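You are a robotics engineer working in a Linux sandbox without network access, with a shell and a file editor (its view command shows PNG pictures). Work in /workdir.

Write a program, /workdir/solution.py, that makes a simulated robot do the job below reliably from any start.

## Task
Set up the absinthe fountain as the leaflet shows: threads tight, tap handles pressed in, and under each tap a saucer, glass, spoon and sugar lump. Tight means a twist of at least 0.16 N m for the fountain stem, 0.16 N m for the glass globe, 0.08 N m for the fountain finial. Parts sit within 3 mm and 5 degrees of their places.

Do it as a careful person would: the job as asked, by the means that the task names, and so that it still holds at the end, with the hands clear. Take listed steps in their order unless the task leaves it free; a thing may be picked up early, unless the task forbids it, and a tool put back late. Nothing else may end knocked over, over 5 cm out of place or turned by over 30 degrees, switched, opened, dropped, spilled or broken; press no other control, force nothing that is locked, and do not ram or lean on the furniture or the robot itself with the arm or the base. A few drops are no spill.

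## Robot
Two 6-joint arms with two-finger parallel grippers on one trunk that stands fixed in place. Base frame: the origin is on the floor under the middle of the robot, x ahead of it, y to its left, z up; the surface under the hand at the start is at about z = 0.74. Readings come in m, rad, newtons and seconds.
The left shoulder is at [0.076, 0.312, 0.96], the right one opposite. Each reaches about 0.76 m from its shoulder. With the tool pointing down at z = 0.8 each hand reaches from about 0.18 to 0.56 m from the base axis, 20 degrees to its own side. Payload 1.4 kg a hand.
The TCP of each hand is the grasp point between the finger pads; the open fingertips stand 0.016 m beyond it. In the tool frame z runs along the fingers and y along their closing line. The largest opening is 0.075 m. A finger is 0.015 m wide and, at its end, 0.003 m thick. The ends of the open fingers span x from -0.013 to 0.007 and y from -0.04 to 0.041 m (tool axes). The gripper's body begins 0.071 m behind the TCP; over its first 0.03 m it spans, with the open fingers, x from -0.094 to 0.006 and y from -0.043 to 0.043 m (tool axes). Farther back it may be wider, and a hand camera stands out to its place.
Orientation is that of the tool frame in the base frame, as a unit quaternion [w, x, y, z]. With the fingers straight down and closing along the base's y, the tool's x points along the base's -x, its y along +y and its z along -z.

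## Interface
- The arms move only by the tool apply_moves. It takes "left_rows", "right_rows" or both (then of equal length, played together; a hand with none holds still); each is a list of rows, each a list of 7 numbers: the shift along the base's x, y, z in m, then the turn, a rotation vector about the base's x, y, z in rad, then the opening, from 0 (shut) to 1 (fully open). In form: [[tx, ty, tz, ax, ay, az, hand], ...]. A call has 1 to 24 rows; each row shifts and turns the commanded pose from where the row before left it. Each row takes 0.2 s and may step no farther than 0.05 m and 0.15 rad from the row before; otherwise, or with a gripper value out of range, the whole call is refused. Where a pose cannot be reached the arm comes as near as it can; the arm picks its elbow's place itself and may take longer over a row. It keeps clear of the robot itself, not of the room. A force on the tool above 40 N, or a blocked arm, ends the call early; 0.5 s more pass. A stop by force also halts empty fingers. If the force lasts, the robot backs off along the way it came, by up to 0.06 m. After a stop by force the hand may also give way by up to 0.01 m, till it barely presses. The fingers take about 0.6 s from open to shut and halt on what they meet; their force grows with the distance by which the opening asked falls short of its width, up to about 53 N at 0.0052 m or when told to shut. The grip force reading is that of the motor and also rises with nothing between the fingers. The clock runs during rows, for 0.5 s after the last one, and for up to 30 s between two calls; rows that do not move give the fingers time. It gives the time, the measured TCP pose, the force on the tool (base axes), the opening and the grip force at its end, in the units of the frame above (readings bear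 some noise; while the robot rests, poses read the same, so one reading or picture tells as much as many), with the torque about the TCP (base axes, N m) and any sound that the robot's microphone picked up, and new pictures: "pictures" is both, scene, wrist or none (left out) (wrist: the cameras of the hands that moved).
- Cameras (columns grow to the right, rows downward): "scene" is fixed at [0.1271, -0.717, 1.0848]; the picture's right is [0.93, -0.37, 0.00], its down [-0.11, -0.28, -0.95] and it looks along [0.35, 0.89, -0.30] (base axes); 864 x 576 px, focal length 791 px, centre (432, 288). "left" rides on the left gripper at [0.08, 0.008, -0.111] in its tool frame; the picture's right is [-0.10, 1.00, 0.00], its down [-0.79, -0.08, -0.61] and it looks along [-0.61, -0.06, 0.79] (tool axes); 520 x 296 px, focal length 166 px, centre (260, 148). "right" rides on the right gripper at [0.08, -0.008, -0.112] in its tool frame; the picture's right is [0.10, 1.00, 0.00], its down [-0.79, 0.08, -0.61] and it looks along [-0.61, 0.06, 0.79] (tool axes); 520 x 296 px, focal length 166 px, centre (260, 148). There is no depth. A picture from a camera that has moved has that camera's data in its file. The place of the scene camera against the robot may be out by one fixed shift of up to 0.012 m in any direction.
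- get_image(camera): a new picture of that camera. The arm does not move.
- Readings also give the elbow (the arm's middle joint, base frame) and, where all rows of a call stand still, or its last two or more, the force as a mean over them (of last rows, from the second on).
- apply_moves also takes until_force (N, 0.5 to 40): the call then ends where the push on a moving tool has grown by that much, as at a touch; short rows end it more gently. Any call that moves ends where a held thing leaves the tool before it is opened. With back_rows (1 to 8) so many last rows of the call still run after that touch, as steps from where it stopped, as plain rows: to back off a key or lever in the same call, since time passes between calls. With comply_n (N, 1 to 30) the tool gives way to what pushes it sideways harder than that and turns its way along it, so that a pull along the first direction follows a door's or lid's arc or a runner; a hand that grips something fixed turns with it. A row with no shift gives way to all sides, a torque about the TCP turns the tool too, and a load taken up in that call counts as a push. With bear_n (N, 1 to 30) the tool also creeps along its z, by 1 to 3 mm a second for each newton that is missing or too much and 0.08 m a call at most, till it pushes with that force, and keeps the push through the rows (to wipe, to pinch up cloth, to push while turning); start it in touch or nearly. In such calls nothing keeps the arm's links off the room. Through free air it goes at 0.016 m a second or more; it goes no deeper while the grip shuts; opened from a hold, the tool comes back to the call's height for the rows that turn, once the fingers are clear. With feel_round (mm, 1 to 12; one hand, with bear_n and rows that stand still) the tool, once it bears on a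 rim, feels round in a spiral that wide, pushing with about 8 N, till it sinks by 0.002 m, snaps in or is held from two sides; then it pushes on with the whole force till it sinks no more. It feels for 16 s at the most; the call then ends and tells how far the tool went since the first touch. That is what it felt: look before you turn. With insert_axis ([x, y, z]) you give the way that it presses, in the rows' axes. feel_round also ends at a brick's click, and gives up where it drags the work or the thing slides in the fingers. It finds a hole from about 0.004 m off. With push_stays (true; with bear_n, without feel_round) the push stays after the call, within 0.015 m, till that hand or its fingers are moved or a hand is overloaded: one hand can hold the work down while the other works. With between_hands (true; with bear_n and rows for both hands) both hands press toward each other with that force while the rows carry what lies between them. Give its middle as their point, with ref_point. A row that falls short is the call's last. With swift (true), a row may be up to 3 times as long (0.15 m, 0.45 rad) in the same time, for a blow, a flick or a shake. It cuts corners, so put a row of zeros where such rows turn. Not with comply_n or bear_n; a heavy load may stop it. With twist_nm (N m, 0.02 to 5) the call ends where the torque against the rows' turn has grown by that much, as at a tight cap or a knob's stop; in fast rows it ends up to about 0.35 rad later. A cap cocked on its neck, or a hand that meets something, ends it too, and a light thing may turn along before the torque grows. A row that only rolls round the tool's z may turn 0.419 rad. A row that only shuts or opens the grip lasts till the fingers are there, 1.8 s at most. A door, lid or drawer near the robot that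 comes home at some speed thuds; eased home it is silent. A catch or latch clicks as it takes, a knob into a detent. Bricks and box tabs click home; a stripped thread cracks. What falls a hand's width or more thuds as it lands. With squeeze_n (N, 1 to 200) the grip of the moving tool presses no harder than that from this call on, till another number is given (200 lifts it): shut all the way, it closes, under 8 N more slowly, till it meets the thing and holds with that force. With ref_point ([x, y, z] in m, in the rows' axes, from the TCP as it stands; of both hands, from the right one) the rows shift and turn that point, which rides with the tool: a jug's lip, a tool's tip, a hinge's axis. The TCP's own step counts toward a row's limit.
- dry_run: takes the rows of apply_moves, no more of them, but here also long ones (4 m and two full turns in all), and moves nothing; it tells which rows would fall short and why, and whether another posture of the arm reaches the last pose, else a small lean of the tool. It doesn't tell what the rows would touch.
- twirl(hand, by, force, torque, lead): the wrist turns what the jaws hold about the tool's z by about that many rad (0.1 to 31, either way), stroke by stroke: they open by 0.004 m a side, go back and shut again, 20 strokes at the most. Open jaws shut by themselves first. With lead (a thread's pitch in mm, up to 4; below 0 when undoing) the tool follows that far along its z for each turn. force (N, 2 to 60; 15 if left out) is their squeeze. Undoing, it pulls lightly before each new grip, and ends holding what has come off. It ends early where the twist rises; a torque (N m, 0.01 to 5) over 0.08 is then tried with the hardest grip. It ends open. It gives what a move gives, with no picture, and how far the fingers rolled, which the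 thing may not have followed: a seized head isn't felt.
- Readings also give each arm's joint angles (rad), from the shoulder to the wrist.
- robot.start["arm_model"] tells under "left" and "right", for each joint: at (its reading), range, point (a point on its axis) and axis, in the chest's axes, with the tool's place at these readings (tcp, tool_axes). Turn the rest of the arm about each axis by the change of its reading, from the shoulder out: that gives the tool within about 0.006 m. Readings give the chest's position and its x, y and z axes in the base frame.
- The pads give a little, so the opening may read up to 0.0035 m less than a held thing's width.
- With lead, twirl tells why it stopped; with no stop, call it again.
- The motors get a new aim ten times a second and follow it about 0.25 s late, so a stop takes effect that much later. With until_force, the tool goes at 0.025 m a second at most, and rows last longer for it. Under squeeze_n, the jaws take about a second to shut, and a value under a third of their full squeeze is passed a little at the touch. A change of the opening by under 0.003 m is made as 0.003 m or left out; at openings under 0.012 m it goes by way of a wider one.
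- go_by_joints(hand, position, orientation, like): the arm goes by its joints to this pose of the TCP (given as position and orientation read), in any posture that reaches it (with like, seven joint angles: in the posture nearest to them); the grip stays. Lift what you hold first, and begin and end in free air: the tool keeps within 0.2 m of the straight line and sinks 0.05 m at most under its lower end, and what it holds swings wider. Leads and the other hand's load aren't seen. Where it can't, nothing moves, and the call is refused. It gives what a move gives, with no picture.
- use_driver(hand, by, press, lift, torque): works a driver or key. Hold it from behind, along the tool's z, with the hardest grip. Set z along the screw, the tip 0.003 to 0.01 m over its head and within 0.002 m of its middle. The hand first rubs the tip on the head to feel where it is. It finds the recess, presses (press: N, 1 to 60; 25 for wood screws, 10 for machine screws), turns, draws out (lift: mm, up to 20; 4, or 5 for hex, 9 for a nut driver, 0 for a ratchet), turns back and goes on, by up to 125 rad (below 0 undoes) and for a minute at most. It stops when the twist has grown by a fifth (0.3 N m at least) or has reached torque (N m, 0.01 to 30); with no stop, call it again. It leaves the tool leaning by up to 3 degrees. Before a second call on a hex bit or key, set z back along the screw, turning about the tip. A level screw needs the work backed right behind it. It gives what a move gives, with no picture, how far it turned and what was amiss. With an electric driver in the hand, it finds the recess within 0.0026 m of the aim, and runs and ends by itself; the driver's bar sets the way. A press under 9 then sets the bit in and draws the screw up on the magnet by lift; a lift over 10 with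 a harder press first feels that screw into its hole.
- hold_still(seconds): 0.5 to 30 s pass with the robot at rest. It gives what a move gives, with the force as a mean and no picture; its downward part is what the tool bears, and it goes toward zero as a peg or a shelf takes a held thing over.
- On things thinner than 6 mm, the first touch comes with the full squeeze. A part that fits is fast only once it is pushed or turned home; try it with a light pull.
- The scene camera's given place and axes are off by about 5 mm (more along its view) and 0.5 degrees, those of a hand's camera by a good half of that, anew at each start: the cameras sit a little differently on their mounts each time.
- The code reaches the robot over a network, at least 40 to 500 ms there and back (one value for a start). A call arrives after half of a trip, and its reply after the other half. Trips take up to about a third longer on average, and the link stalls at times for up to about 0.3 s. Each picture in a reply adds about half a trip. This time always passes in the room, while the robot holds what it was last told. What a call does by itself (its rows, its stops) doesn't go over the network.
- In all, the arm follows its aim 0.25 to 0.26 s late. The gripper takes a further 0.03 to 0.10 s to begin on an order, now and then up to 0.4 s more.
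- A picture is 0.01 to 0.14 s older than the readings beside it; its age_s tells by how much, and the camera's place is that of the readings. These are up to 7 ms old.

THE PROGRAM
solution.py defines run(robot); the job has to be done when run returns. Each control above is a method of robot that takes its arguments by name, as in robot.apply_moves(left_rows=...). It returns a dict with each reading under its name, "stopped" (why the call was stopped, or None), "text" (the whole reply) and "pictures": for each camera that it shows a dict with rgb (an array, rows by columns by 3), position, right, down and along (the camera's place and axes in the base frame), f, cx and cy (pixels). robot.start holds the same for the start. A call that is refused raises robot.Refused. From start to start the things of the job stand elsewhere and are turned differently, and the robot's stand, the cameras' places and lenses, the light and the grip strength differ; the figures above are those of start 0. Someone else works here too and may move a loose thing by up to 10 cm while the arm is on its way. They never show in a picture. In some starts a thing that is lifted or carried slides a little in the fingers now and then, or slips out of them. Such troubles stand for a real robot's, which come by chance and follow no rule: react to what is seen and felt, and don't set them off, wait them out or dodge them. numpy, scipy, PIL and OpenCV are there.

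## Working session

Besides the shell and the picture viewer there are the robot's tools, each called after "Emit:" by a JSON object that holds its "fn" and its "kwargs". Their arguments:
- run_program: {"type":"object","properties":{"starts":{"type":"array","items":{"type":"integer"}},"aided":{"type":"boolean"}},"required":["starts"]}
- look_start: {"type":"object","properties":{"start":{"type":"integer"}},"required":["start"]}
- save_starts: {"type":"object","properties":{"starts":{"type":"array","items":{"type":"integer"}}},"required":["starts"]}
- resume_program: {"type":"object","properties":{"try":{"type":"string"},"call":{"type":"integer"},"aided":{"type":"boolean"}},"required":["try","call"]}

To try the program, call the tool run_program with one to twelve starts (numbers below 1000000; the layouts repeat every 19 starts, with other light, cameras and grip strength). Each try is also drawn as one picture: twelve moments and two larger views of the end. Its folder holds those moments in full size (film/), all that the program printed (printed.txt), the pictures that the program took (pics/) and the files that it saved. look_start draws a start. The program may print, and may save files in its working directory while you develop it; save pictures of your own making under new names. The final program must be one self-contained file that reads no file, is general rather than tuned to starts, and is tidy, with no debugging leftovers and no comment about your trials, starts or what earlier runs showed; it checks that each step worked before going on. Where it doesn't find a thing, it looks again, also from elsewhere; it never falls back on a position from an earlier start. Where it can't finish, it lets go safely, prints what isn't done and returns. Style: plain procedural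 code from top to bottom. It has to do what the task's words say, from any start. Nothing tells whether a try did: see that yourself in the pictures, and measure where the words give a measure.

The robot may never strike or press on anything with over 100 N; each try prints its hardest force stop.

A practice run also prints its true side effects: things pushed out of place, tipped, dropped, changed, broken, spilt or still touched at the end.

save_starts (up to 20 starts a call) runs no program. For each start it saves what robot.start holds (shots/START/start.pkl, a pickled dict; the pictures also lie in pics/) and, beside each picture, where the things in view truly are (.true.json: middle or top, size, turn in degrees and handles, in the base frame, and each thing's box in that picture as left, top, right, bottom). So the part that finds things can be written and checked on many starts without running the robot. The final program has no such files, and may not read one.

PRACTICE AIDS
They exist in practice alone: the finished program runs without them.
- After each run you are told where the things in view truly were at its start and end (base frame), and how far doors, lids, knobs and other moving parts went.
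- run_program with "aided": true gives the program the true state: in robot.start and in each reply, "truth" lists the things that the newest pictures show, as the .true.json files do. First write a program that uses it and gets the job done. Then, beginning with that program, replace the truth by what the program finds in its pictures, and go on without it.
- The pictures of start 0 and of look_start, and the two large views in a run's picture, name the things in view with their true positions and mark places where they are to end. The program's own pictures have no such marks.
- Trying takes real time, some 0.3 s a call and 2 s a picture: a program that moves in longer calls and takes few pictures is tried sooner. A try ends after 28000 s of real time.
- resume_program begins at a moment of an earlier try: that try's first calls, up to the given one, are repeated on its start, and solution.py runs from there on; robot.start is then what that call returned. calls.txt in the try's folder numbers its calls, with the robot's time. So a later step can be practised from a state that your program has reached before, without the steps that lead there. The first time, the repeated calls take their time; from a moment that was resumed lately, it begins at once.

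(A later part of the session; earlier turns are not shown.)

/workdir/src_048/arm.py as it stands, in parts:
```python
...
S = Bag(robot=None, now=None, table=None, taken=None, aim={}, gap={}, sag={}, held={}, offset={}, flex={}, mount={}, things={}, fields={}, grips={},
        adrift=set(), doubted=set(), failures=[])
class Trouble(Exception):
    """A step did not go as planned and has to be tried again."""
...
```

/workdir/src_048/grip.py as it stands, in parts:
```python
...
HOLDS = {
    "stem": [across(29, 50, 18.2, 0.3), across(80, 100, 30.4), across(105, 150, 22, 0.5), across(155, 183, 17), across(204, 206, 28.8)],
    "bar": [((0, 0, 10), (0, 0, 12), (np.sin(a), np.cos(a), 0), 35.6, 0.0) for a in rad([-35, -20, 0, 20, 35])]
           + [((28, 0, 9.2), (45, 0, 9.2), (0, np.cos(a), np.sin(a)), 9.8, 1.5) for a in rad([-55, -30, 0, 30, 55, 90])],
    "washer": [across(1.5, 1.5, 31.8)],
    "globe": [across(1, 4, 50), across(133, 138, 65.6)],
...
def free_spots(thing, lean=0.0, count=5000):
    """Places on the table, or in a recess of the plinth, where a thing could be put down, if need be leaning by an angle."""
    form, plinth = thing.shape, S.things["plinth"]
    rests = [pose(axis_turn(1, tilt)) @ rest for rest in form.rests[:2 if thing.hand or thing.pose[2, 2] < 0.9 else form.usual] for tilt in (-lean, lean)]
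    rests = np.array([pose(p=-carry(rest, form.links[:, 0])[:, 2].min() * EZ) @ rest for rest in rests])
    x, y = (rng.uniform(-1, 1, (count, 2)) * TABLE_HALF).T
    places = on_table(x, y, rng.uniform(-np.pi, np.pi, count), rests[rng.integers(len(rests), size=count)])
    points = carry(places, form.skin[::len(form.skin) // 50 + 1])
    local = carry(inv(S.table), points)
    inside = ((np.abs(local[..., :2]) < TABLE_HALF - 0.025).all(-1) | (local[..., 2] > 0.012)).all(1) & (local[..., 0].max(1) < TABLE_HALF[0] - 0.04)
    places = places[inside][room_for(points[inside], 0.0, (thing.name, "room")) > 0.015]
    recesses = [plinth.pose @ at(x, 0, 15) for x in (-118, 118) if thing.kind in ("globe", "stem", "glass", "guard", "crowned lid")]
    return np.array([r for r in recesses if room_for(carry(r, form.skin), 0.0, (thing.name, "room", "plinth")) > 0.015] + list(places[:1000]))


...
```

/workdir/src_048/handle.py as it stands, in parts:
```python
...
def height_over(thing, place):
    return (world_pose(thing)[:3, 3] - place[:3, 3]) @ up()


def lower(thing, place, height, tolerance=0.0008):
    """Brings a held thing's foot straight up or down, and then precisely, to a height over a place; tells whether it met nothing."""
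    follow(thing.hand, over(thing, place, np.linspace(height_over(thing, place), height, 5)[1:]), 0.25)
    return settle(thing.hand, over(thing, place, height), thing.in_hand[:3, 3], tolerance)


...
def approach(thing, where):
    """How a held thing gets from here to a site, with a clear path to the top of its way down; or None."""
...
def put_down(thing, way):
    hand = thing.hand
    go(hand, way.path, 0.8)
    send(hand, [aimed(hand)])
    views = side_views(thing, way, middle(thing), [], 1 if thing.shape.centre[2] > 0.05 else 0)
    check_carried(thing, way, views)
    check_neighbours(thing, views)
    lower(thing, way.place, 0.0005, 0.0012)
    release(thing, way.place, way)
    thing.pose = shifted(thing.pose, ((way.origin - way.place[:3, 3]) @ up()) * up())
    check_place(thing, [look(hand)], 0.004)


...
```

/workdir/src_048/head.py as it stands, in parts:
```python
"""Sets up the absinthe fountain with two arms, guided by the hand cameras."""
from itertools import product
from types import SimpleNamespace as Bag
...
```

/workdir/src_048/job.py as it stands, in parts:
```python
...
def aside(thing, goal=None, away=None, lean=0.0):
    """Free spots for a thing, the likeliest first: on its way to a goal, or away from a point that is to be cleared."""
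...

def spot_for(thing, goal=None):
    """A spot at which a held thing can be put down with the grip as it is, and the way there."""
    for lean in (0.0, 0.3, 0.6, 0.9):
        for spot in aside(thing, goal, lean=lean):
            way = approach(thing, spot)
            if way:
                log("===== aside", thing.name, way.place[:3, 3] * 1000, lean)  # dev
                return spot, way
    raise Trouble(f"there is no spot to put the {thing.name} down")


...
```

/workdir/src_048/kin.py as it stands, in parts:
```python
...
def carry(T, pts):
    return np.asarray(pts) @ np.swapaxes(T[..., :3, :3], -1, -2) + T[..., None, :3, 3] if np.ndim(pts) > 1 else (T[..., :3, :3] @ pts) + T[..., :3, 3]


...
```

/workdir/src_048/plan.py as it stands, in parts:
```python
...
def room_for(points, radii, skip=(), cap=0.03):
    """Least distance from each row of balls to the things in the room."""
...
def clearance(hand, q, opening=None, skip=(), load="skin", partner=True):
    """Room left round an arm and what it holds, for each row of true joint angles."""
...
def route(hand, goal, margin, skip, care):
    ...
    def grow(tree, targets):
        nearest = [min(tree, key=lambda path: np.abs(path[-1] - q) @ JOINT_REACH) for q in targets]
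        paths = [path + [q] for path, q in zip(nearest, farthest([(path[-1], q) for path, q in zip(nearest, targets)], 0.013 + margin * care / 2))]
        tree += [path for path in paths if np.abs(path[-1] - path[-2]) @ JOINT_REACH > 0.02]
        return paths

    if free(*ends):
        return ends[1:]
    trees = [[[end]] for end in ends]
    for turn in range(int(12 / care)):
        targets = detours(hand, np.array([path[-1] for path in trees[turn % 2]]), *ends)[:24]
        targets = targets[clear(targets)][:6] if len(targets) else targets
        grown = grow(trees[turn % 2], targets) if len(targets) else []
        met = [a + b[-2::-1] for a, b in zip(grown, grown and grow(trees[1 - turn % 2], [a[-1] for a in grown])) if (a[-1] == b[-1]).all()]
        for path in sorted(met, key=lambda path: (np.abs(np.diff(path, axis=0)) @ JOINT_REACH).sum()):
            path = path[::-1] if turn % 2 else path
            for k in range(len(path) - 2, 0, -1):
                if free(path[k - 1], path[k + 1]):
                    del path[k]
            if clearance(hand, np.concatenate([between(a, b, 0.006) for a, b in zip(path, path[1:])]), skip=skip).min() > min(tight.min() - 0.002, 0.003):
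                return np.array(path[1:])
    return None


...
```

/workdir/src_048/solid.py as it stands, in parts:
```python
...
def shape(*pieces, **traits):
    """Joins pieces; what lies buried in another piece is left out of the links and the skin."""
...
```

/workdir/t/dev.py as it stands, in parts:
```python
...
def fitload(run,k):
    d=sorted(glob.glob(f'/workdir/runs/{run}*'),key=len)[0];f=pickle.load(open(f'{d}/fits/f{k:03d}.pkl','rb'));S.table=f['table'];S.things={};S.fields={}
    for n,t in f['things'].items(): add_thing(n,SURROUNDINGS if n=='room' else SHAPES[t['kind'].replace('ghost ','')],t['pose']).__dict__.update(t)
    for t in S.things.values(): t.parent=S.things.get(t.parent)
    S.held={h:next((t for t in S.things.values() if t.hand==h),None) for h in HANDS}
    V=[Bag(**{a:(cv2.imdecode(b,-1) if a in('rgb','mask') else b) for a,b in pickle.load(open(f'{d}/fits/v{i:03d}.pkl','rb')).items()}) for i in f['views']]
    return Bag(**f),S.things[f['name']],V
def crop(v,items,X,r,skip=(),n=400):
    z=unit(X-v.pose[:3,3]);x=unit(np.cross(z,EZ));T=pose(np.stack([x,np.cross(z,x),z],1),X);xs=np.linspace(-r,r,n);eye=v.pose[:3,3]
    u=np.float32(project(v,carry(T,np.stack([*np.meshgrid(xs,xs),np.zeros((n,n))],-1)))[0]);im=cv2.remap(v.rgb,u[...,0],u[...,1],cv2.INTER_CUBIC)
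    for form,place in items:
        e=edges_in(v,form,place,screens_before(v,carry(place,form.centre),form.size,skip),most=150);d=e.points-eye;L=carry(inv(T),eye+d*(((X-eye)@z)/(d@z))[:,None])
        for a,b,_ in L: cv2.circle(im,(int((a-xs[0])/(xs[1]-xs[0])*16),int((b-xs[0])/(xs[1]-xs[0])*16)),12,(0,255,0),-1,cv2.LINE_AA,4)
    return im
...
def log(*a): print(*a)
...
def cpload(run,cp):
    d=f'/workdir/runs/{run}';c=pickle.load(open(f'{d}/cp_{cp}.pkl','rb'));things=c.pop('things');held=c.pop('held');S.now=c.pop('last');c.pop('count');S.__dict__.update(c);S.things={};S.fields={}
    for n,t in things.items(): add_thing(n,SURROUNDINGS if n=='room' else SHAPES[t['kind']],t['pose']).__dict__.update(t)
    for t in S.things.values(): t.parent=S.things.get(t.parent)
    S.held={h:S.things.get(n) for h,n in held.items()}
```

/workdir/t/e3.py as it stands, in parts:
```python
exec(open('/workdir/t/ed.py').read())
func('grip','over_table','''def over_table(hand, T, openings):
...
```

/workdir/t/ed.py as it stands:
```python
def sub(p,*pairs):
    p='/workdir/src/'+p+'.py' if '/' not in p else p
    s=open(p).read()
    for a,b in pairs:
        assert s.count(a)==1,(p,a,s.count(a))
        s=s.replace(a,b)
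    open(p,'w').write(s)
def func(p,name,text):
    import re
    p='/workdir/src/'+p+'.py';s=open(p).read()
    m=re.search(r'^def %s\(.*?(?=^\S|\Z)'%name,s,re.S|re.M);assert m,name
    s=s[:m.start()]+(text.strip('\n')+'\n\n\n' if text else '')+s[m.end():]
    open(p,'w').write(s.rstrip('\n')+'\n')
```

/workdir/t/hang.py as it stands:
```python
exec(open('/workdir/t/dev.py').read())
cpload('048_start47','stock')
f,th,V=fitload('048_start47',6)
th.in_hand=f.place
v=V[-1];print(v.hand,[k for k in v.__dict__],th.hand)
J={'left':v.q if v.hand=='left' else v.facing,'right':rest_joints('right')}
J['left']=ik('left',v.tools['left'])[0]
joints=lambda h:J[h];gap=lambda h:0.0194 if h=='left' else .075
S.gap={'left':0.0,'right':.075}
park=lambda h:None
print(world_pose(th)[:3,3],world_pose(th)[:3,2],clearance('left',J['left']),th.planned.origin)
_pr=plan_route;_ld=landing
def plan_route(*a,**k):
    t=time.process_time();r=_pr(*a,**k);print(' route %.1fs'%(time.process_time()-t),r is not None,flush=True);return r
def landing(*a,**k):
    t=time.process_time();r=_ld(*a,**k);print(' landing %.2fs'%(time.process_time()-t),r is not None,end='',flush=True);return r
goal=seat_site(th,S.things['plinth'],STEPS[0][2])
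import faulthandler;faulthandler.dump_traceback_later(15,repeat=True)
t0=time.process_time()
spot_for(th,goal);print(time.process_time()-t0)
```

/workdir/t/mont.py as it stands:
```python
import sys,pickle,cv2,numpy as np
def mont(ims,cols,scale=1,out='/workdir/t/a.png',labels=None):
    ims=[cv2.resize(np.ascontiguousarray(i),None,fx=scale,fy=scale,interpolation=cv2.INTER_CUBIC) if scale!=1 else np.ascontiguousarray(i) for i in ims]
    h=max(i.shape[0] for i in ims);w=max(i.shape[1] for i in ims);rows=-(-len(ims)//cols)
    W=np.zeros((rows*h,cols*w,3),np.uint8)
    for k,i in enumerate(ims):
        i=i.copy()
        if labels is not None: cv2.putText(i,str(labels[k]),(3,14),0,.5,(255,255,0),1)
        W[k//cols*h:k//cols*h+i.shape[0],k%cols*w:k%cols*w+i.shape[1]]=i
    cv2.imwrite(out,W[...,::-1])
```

```bash
cd /workdir; cat src/look.py src/seats.py src/survey.py
```

```text
LEAST_SUPPORT = {"glass": 0.22, "globe": 0.18, "guard": 0.22, "saucer": 0.22, "spoon": 0.26, "handle": 0.17}
SEAT_SUPPORT = {**LEAST_SUPPORT, "spoon": 0.29, "sugar": 0.3, "washer": 0.33}


def look(hand):
    send(hand, [aimed(hand)])
    return snap(hand)


def viewpoint(hand, point, rise, shun=(), skip=(), near=0.12, facing=(), count=6000):
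    """Joint angles at which a hand's camera has a clear, near view of a point, or None.

    It looks down by about the angle of rise and across the shunned directions, and keeps off the other arm at the joint angles it faces.
    """
    bearing = np.arctan2(point[1] - 0.3 * SIDE[hand], point[0] - 0.06)
    R = aim(bearing + rng.uniform(-1.5, 1.5, count), rng.uniform(-0.4, 1.9, count), rng.normal(size=count) * 0.6)
    ray = unit(np.c_[rng.uniform(-0.9, 0.9, count), rng.uniform(-0.6, -0.17, count), np.ones(count)]) * near * 4 ** rng.uniform(size=(count, 1))
    T = pose(R, point - (R @ carry(S.mount[hand], ray)[..., None])[..., 0])
    q, reach = solve(hand, T)
    eyes = carry(T, S.mount[hand][:3, 3])
    ways = unit(eyes - point)
    cost = np.log(norm(ray, axis=1)) + np.abs(np.arcsin(ways[:, 2]) - rise) + 0.6 * norm(ray[:, :2] / ray[:, 2:] + (0, 0.33), axis=1) + 0.3 * posture_cost(q, reach)
    cost += sum(1.2 * np.maximum(ways @ unit(way), 0) ** 2 for way in shun)
    others = [arm_balls(other(hand), angles, gap(other(hand))) for angles in [joints(other(hand)), *facing]]
    skip = (*skip, *[thing.name for thing in S.held.values() if thing])
    order = np.nonzero(reach > 0.02)[0]
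    for some in np.array_split(order[np.argsort(cost[order])], len(order) // 160 + 1):
        if len(some):
            line = point + (eyes[some, None] - point) * np.linspace(0.12, 0.9, 20)[:, None]
            sight = np.minimum(room_for(line, 0.0, skip), room_between(line, 0.0, others[0]))
            cost[some] += ramp(sight, 0.018, 0.004)
            some = some[sight > 0.004]
        if len(some):
            balls = arm_balls(hand, q[some], gap(hand))
            some = some[(clearance(hand, q[some]) > 0.025) & (np.min([room_between(balls, RADII, arm) for arm in others], 0) > 0.04)]
        if len(some):
            return q[some[cost[some].argmin()]]
    return None


def resting(thing, shift=0.003):
    """The guess that a thing rests where it was last seen."""
    tilt, turn = (0.004, 0.03) if thing.parent or thing.kind == "plinth" else (0.01 if thing.pose[:3, 2] @ up() > 0.99 else 0.03, 0.1)
    return guess(thing.shape, thing.pose, doubt(thing.pose, shift, 0.0012, tilt, turn, up()), [thing.name])


def holding(thing, start=None):
    """The guess that a thing is still in the hand, though it may have turned about the closing line and slid down between the pads."""
    start = thing.in_hand if start is None else start
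    A, down = np.kron(np.eye(2), start[:3, :3].T), np.r_[0, 0, 0, up() @ tool(thing.hand)[:3, :3] * (1, 0, 1)]
    A[3:, :3] = np.cross(thing.grip.contact, start[:3, :3]).T
    spread = np.diag(np.square([0.015, 0.03, 0.015, 0.0012, 0.0008, 0.0012])) + 0.002 ** 2 * np.outer(down, down)
    return guess(thing.shape, start, A @ spread @ A.T, [thing.name], thing.hand)


def borne_out(thing, result):
    """Whether the newest pictures that show enough of a fitted thing agree with it."""
    shown = result.counts >= 15
    newest = shown & (result.times > result.times[shown].max(initial=0) - 2)
    return not shown.any() or min(result.support, 1.4 * result.each[newest].max()) > LEAST_SUPPORT.get(thing.kind, 0.22)


def difference(form, a, b):
    """How far apart (m) and how turned (rad) two places of a shape are, leaving out what its symmetry hides."""
    off = inv(a) @ b
    spin, span = np.arctan2(off[1, 0] - off[0, 1], off[0, 0] + off[1, 1]), 2 * np.pi / max(form.folds, 1)
    tilt = np.arccos(np.clip(off[2, 2], -1, 1))
    return norm(carry(off, form.centre) - form.centre), np.hypot(tilt, ((spin + span / 2) % span - span / 2) * (form.folds > 0))


def shift_thing(thing, place):
    """Sets a thing's place, and takes along what is mounted on it."""
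    for child in [t for t in S.things.values() if t.parent is thing]:
        shift_thing(child, place @ inv(thing.pose) @ child.pose)
    thing.pose = place


def check_place(thing, views, shift=0.003):
    """Fits a resting thing anew; a finial on its lid is found by the lid."""
    thing = thing.parent if thing.kind == "finial" and thing.parent else thing
    result = fit([resting(thing, shift)], views, (shift + 0.001, shift, 0.002, 0.001, 0.0005, 0.0003))
    note("place", thing, result, views)  # dev
    if borne_out(thing, result):
        shift_thing(thing, result.place)
    elif not (thing.parent and GLASS in thing.shape.paints):
        lose(family(thing)[-1], "is not where it was")


def check_neighbours(thing, views):
    """Makes sure that the larger loose parts round a thing are still where they were."""
    for each in list(S.things.values()):
        loose = each.kind in HOLDS and not (each in family(thing) or each.parent or each.hand or each.absent)
        if loose and each.shape.size > 0.03 and (thing.name, each.name) not in S.doubted and norm(horizontal(middle(each) - middle(thing))) < 0.25:
            result = fit([resting(each)], views, (0.004, 0.002, 0.001, 0.0005))
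            if result.counts.max() >= 30 and result.each[result.counts >= 30].max() < (0.22 if each.kind == "glass" else 0.17):
                note("neighbour", each, result, views)  # dev
                S.doubted.add((thing.name, each.name))
                lose(each, "has been moved")


def hold_scan(thing, views):
    """Likely ways for a thing to sit in the fingers after it has turned and slid, each with how far-fetched it is."""
    contact, down = carry(thing.in_hand, thing.grip.contact), -unit(up() @ tool(thing.hand)[:3, :3] * (1, 0, 1))
    turns = np.linspace(-1, 1, 2 * int(np.clip(thing.shape.size / 0.0025, 12, 24)) + 1) * (0.75 if thing.kind == "sugar" else 1.3)
    axes = [EY] + [0.6 * thing.in_hand[:3, 2]] * (thing.kind == "bar")
    side = np.linspace(-1, 1, 41) * min(0.04, thing.shape.size)
    slides = np.stack(np.meshgrid(side, 0, side, indexing="ij"), -1)[:, 0]
    starts = [turn_about(contact, turn * axis) @ thing.in_hand for axis in axes for turn in turns]
    sums = np.array([sum(edge_scores(view, thing.shape, view.tools[thing.hand] @ start, slides @ view.tools[thing.hand][:3, :3].T, 70)
                         for view in views) for start in starts])
    odd = 0.3 * norm(slides, axis=-1) + 1.5 * norm(slides - np.maximum(slides @ down, 0)[..., None] * down, axis=-1)
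    odd = odd + 0.03 * np.abs(np.tile(turns, len(axes)))[:, None, None]
    scores = sums[:, 0] / (sums[:, 1] + 3000) - 0.6 * odd
    peaks = np.argwhere(scores == ndimage.maximum_filter(scores, 5))
    return [(shifted(starts[k], slides[i, j]), odd[k, i, j]) for k, i, j in peaks[np.argsort(-scores[tuple(peaks.T)])[:6]]]


def check_hold(thing, views):
    """Finds how a thing sits in the hand."""
    grip, contact = thing.grip, carry(thing.in_hand, thing.grip.contact)
    result = fit([holding(thing)], views, (0.005, 0.003, 0.002, 0.001, 0.0005, 0.0003), 0.002)
    note("hold", thing, result, views)  # dev
    loosened, plain = abs(gap(thing.hand) - grip.width) > 0.0006, len(views) > 1 or thing.shape.size > 0.04
    if loosened or result.support < (0.6 if plain else 0.33):
        tries = [(fit([holding(thing, start)], views, (0.003, 0.002, 0.001, 0.0005, 0.0003), 0.002), odd) for start, odd in hold_scan(thing, views)]
        merit, best = max(((t.support * min(1, t.counts.sum() / 40) - odd, t) for t, odd in tries), key=lambda pair: pair[0])
        if merit > (1.05 if loosened else 1.12 if plain else 1.25) * max(result.support, 0.33 * (result.counts.sum() < 25)) + 0.01:
            note("hold again", thing, best, views)  # dev
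            result = best
    thing.in_hand, grip.contact, grip.width = result.place, carry(inv(result.place), contact), gap(thing.hand)
    grip.opening = min(max(grip.opening, grip.width + 0.007), MAX_GAP)


def glance(point, count, height=None, skip=()):
    """New pictures of a point from several sides; the hands keep clear of whatever may stand round it up to a height."""
    views, ways = [], []
    hands = sorted(HANDS, key=lambda hand: (bool(S.held[hand]), abs(point[1] - 0.3 * SIDE[hand])))
    for rise in np.resize([0.8, 1.2, 0.6] if height else [0.4, 0.8], count):
        add_thing("unknown", KEEP_OFF, pose(S.table[:3, :3], point + (height or 0) * up())).absent = not height
        goals = ((hand, viewpoint(hand, point, rise, ways, ["unknown", *skip], 0.18 if height else 0.14)) for hand in hands)
        hand, goal = next(((hand, goal) for hand, goal in goals if goal is not None), (None, None))
        del S.things["unknown"]
        path = hand and plan_route(hand, goal, 0.028)
        if path is not None:
            go(hand, path)
            views.append(look(hand))
            ways.append(views[-1].pose[:3, 3] - point)
    return views


def seat_scan(thing, views, reach):
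    """The place at which a thing shows best if it has been turned on its seat, and shifted within a reach."""
    side, span = np.arange(-reach, reach + 0.001, 0.002), 2 * np.pi / thing.shape.folds if thing.shape.folds else 0.0
    shifts = np.stack(np.meshgrid(side, side), -1).reshape(-1, 2) @ S.table[:3, :2].T
    places = thing.pose @ pose(axis_turn(2, np.linspace(-span / 2, span / 2, int(span * thing.shape.size / 0.003) + 1)))
    sums = np.array([sum((edge_scores(view, thing.shape, place, shifts, 100) for view in views), np.zeros((2, len(shifts)))) for place in places])
    S.fields.clear()
    turn, shift = np.unravel_index((sums[:, 0] / (sums[:, 1] + 3000)).argmax(), (len(places), len(shifts)))
    return shifted(places[turn], shifts[shift])


def find_bar(bar):
    """Finds how the tap bar is turned on the stem, and gives the pictures that show it."""
    views = glance(middle(bar), 3, skip=[t.name for t in S.things.values() if family(t)[-1] is family(bar)[-1]])
    shift_thing(bar, seat_scan(bar, views, 0.0))
    check_place(bar, views, 0.002)
    return views


def relocate(thing):
    """Looks for a lost thing round its last place, and then farther and farther off."""
    spot, views, thing.sought = carry(inv(S.table), middle(thing))[:2], [], False
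    members = [t.name for t in S.things.values() if family(t)[-1] is thing]
    for hand in HANDS:
        if not S.held[hand]:
            park(hand)
    for reach in (0.12, 0.25, 1.3)[min(thing.misses // 2, 2):]:
        low, high = np.clip([spot - reach, spot + reach], -TABLE_HALF - 0.02, TABLE_HALF + 0.02)
        xs, ys = (np.linspace(a, b, 2 * int(np.ceil((b - a) / 0.26)) + 1)[1::2] for a, b in zip(low, high))
        for y, x in product(ys, xs):
            views += glance(carry(S.table, np.array([x, y, 0.02])), 4 if reach < 0.2 else 2, min(2 * thing.shape.size, 0.15) - 0.02, members)
        for thorough in (False, True):
            result = search(thing.kind, views, low, high, members, thorough)
            S.fields.clear()
            result and note("found %.2f" % result.score, thing, result, best_views(views, carry(result.start, thing.shape.centre), 8))  # dev
            if result and result.score > 1.3 * LEAST_SUPPORT.get(thing.kind, 0.22):
                shift_thing(thing, min(like_places(thing.shape, result.place), key=lambda place: norm(place - thing.pose)))
                thing.lost, thing.absent, thing.misses = False, False, thing.misses + 1
                if "bar" in members[1:]:
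                    find_bar(S.things["bar"])
                return
    thing.lost, thing.absent = False, True
def fitting(mouth, stop=0, slack=((0, 0),), thread=0.0, start=0.0, turns=0.0, bear=1.0, push=0.0, feels=True, drop=None, turn=0.06, leeway=1.65):
    """How a part meets its seat, in mm over it: where it first engages and how far it goes down freely.

    Slack lists tilts (rad) and further heights at which it may be let go. Thread is the twist (N m) that it needs, start the turn (rad)
    after which it stands by itself, turns how many it takes at least, and bear the push (N) that keeps the work still while it is turned.
    Push is the force (N) that presses it home, a part that feels has to find a hole or a pin, drop is the height at which a part that
    nothing guides is centred and let go, turn is how askew (rad) it may sit, and leeway how much more is let pass at the last look,
    when redoing it has become a risk.
    """
    return Bag(mouth=mouth / 1000, stop=stop / 1000, slack=[(tilt, lift / 1000) for tilt, lift in slack], thread=thread, start=start,
               turns=turns, bear=bear, push=push, feels=feels, drop=drop and drop / 1000, turn=turn, leeway=leeway)


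FITTINGS = {
    "stem": fitting(13, 5, thread=0.16, start=1.0, turns=3),
    "bar": fitting(30, turn=0.04),
    "washer": fitting(11.6, slack=((0, 1), (0, 3), (0, 5))),
    "globe": fitting(8.6, 4, thread=0.16, start=1.0, turns=2),
    "handle": fitting(13.7, 4, push=23, turn=0.052, leeway=1.2),
    "guard": fitting(119.5, slack=((0, 2), (0, 4), (0, 7), (0, 10)), drop=0.5),
    "finial": fitting(8.6, 4.5, thread=0.08, turns=5.4, bear=19),
    "crowned lid": fitting(7.6),
    "saucer": fitting(5, slack=((0, 0), (0, 2)), feels=False),
    "glass": fitting(14, feels=False, drop=2.5, leeway=1.55),
    "spoon": fitting(0, feels=False, drop=1.2, leeway=1.4),
    "sugar": fitting(0, slack=((0, 0), (0.2, 1), (-0.2, 1)), feels=False, drop=1.2, leeway=1.15),
}


def family(thing):
    """A thing and all that it is mounted on."""
    return [thing] + family(thing.parent) if thing else []


def seat_site(thing, parent, seat):
    how = FITTINGS[thing.kind]
    skip = tuple(t.name for t in family(parent) + [t for t in S.things.values() if t.parent is parent and t.kind in ("washer", "guard")])
    return site(thing.shape, shifted(parent.pose @ seat, how.stop * up()), how.mouth - how.stop + 0.012, skip, how.start, how.slack, how.push)
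TABLE_Z = 0.74
SURVEY = {
    "left": [(0.32, 0.40, 0.93, 10, 100, 10), (0.34, 0.50, 0.95, -50, 90, -40), (0.42, 0.61, 0.95, -30, 50, -30),
             (0.40, 0.68, 0.94, 30, 70, 20), (0.45, 0.58, 0.94, 40, 60, -20), (0.32, 0.58, 1.15, 10, 50, 60),
             (0.38, 0.56, 0.93, -10, 40, -10), (0.30, 0.49, 0.93, -10, 55, -70), (0.45, 0.30, 0.93, 30, 45, -40),
             (0.45, 0.33, 0.93, -60, 90, 50), (0.45, 0.11, 0.93, -60, 45, 20), (0.35, 0.11, 0.93, 0, 65, -10),
             (0.35, 0.19, 1.15, 0, 50, 50), (0.36, 0.15, 0.93, 40, 35, 70), (0.42, 0.10, 0.93, -60, 90, -50)],
    "right": [(0.34, -0.35, 0.95, 90, 85, 60), (0.40, -0.38, 0.93, 60, 40, 20), (0.45, -0.28, 0.93, 70, 95, -50),
              (0.41, -0.01, 1.15, 50, 55, -100), (0.39, 0.11, 0.93, 60, 75, -70), (0.43, 0.15, 1.05, 20, 35, -50),
              (0.38, 0.10, 0.93, 60, 40, -100), (0.40, -0.02, 0.93, 40, 70, 20), (0.29, 0.01, 0.95, -40, 90, -30),
              (0.37, 0.11, 0.93, 50, 75, 50), (0.36, -0.03, 0.95, 10, 45, 70), (0.40, -0.20, 0.93, 50, 40, 60),
              (0.46, -0.10, 0.93, 0, 62, 0), (0.46, -0.26, 0.93, 0, 62, 0), (0.33, -0.22, 0.93, 0, 85, 0)]}


def rest_joints(hand):
    return solve(hand, pose(aim(rad(35) * SIDE[hand], rad(75)), (0.27, 0.47 * SIDE[hand], 1.03)))[0]


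def park(hand):
    """Takes an arm to its place of rest, after the other one if that is in its way."""
    for each in (hand, other(hand), hand):
        if np.abs(joints(each) - rest_joints(each)).max() > 0.1 and (each == hand or not S.held[each]):
            find_aim(each)
            path = plan_route(each, rest_joints(each), 0.02)
            if path is None:
                continue
            go(each, path)
        if each == hand:
            return
    raise Trouble(f"no clear way for the {hand} arm")


def begin(robot):
    S.robot, S.now, S.things, S.fields, S.adrift = robot, robot.start, {}, {}, set()
    for hand in HANDS:
        S.offset[hand], S.flex[hand], S.mount[hand] = np.zeros(6), USUAL_FLEX.copy(), nominal_mount(hand)
        S.held[hand], S.sag[hand], S.gap[hand], S.aim[hand] = None, np.zeros(6), gap(hand), fk(hand, read_joints(hand))
    add_thing("table", shape(block((150, -1500, 0), (1500, 1500, 1000 * TABLE_Z), GREY)), np.eye(4))
    add_thing("unknown", shape(block((200, -1500, 700), (1500, 1500, 885), GREY), block((560, -1500, 700), (1500, 1500, 1020), GREY)), np.eye(4))


def survey():
    """Looks over the table from many sides and calibrates both arms from those pictures."""
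    views = []
    park("right")
    for hand in HANDS:
        for k, (x, y, z, *angles) in enumerate(SURVEY[hand]):
            S.gap[hand] = MAX_GAP * (k % 2)
            travel(hand, solve(hand, pose(aim(*rad(angles)), (x, y, z)))[0], 1.05, 0.012)
            send(hand, [aimed(hand)] * 2)
            views.append(snap(hand))
            describe(views[-1])
        park(hand)
    calibrate(views, match_views(views))
    return views
```

```bash
cd /workdir; cat > t/e49.py <<'E'
exec(open('/workdir/t/ed.py').read())
sub('head',("from itertools import product","from itertools import islice, product"))
sub('plan',("""    trees = [[[end]] for end in ends]
""","""    trees, grazes, least = [[[end]] for end in ends], 0, min(tight.min() - 0.002, clearance(hand, ends, skip=skip).min() - 0.003, 0.003)
"""),(""".min() > min(tight.min() - 0.002, 0.003):
                return np.array(path[1:])
""",""".min() > least:
                return np.array(path[1:])
            grazes += 1
            if grazes > 4:
                return None
"""))
func('job','spot_for','''def spot_for(thing, goal=None):
    """A spot at which a held thing can be put down with the grip as it is, and the way there."""
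    spots = (spot for lean in (0.0, 0.3, 0.6, 0.9) for spot in aside(thing, goal, lean=lean) if landing(thing, spot))
    for spot in islice(spots, 8):
        way = approach(thing, spot)
        if way:
            log("===== aside", thing.name, way.place[:3, 3] * 1000)  # dev
            return spot, way
    raise Trouble(f"there is no spot to put the {thing.name} down")
''')
sub('grip',("""    points = carry(places, form.skin[::len(form.skin) // 50 + 1])
""","""    points = carry(places, form.skin[::len(form.skin) // 50 + 1])
"""),("""    places = places[inside][room_for(points[inside], 0.0, (thing.name, "room")) > 0.015]
""","""    places = places[inside][room_for(points[inside], 0.0, (thing.name, "room")) > 0.015][:1200]
    places = places[room_for(carry(places, form.sparse), 0.0, (thing.name, "room")) > 0.015] if len(places) else places
"""))
sub('handle',("""    lower(thing, way.place, 0.0005, 0.0012)
""","""    if not lower(thing, way.place, 0.0005, 0.0012) and height_over(thing, way.place) > 0.006 and thing.faults < 3:
        thing.faults, thing.grip.faults = thing.faults + 1, 2
        raise Trouble(f"the {thing.name} met something over the table")
"""))
E
python3 t/e49.py; timeout 100 python3 t/hang.py 2>&1 | cut -c1-300 | head -20; cat > t/q2.py <<'E'
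exec(open('/workdir/t/dev.py').read())
cpload('048_start9','stock')
for k in HOLDS:
    t=next((t for t in S.things.values() if t.kind==k),None)
    if t is None: continue
    t0=time.process_time();sp=free_spots(t);dt=time.process_time()-t0
    r=np.array([room_for(carry(p,t.shape.skin)[None],0.0,(t.name,'room','plinth'))[0] for p in sp[:400]])
    print(k,len(t.shape.sparse),len(t.shape.skin),len(sp),'%.2fs'%dt,(np.percentile(r,(0,1,5))*1000).round(1))
f,th,V=fitload('048_start9',5)
k=S.things['rack'];ims=[crop(V[-1],[(k.shape,k.pose)],carry(k.pose,np.array([-0.045,0.06,0.01])),.05)]
f,th,V=fitload('048_start9',7)
for v in V[:3]: ims.append(crop(v,[(k.shape,k.pose)],carry(k.pose,np.array([0,0.0,0.01])),.11))
cv2.imwrite('t/a.png',np.hstack(ims)[...,::-1])
E
python3 t/q2.py
```

```text
left ['hand', 'rgb', 'f', 'read', 'gap', 'centre', 'torque', 'time', 'gaps', 'facing', 'facing_torque', 'q', 'tool', 'pose', 'tools', 'arm', 'mask', 'balance', 'level', 'grain', 'saved'] left
[0.344 0.48  0.818] [-0.085  0.956 -0.28 ] [-0.001] [0.347 0.479 0.763]
 landing 0.01s False landing 0.01s False landing 0.05s True landing 0.03s True route 1.2s True
===== aside stem [ 355.121 -143.929  765.718]
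3.4349358070000005
stem 60 392 367 0.14s [ 9.3 11.6 14.7]
bar 44 220 65 0.10s [ 8.8  9.7 11.1]
washer 32 216 930 0.15s [14.3 14.6 15.6]
globe 156 922 267 0.16s [ 7.1 10.2 13.9]
handle 56 187 1000 0.12s [13.1 14.6 15.7]
guard 40 112 631 0.08s [11.9 13.3 15.4]
lid 68 340 336 0.14s [11.6 12.2 15.1]
finial 84 305 938 0.18s [13.9 15.1 15.9]
saucer 32 276 95 0.12s [ 9.5  9.6 11.7]
glass 80 419 476 0.15s [ 9.  11.1 13.5]
spoon 26 76 132 0.09s [13.5 15.2 15.7]
sugar 55 121 1000 0.11s [13.7 15.1 16. ]
```

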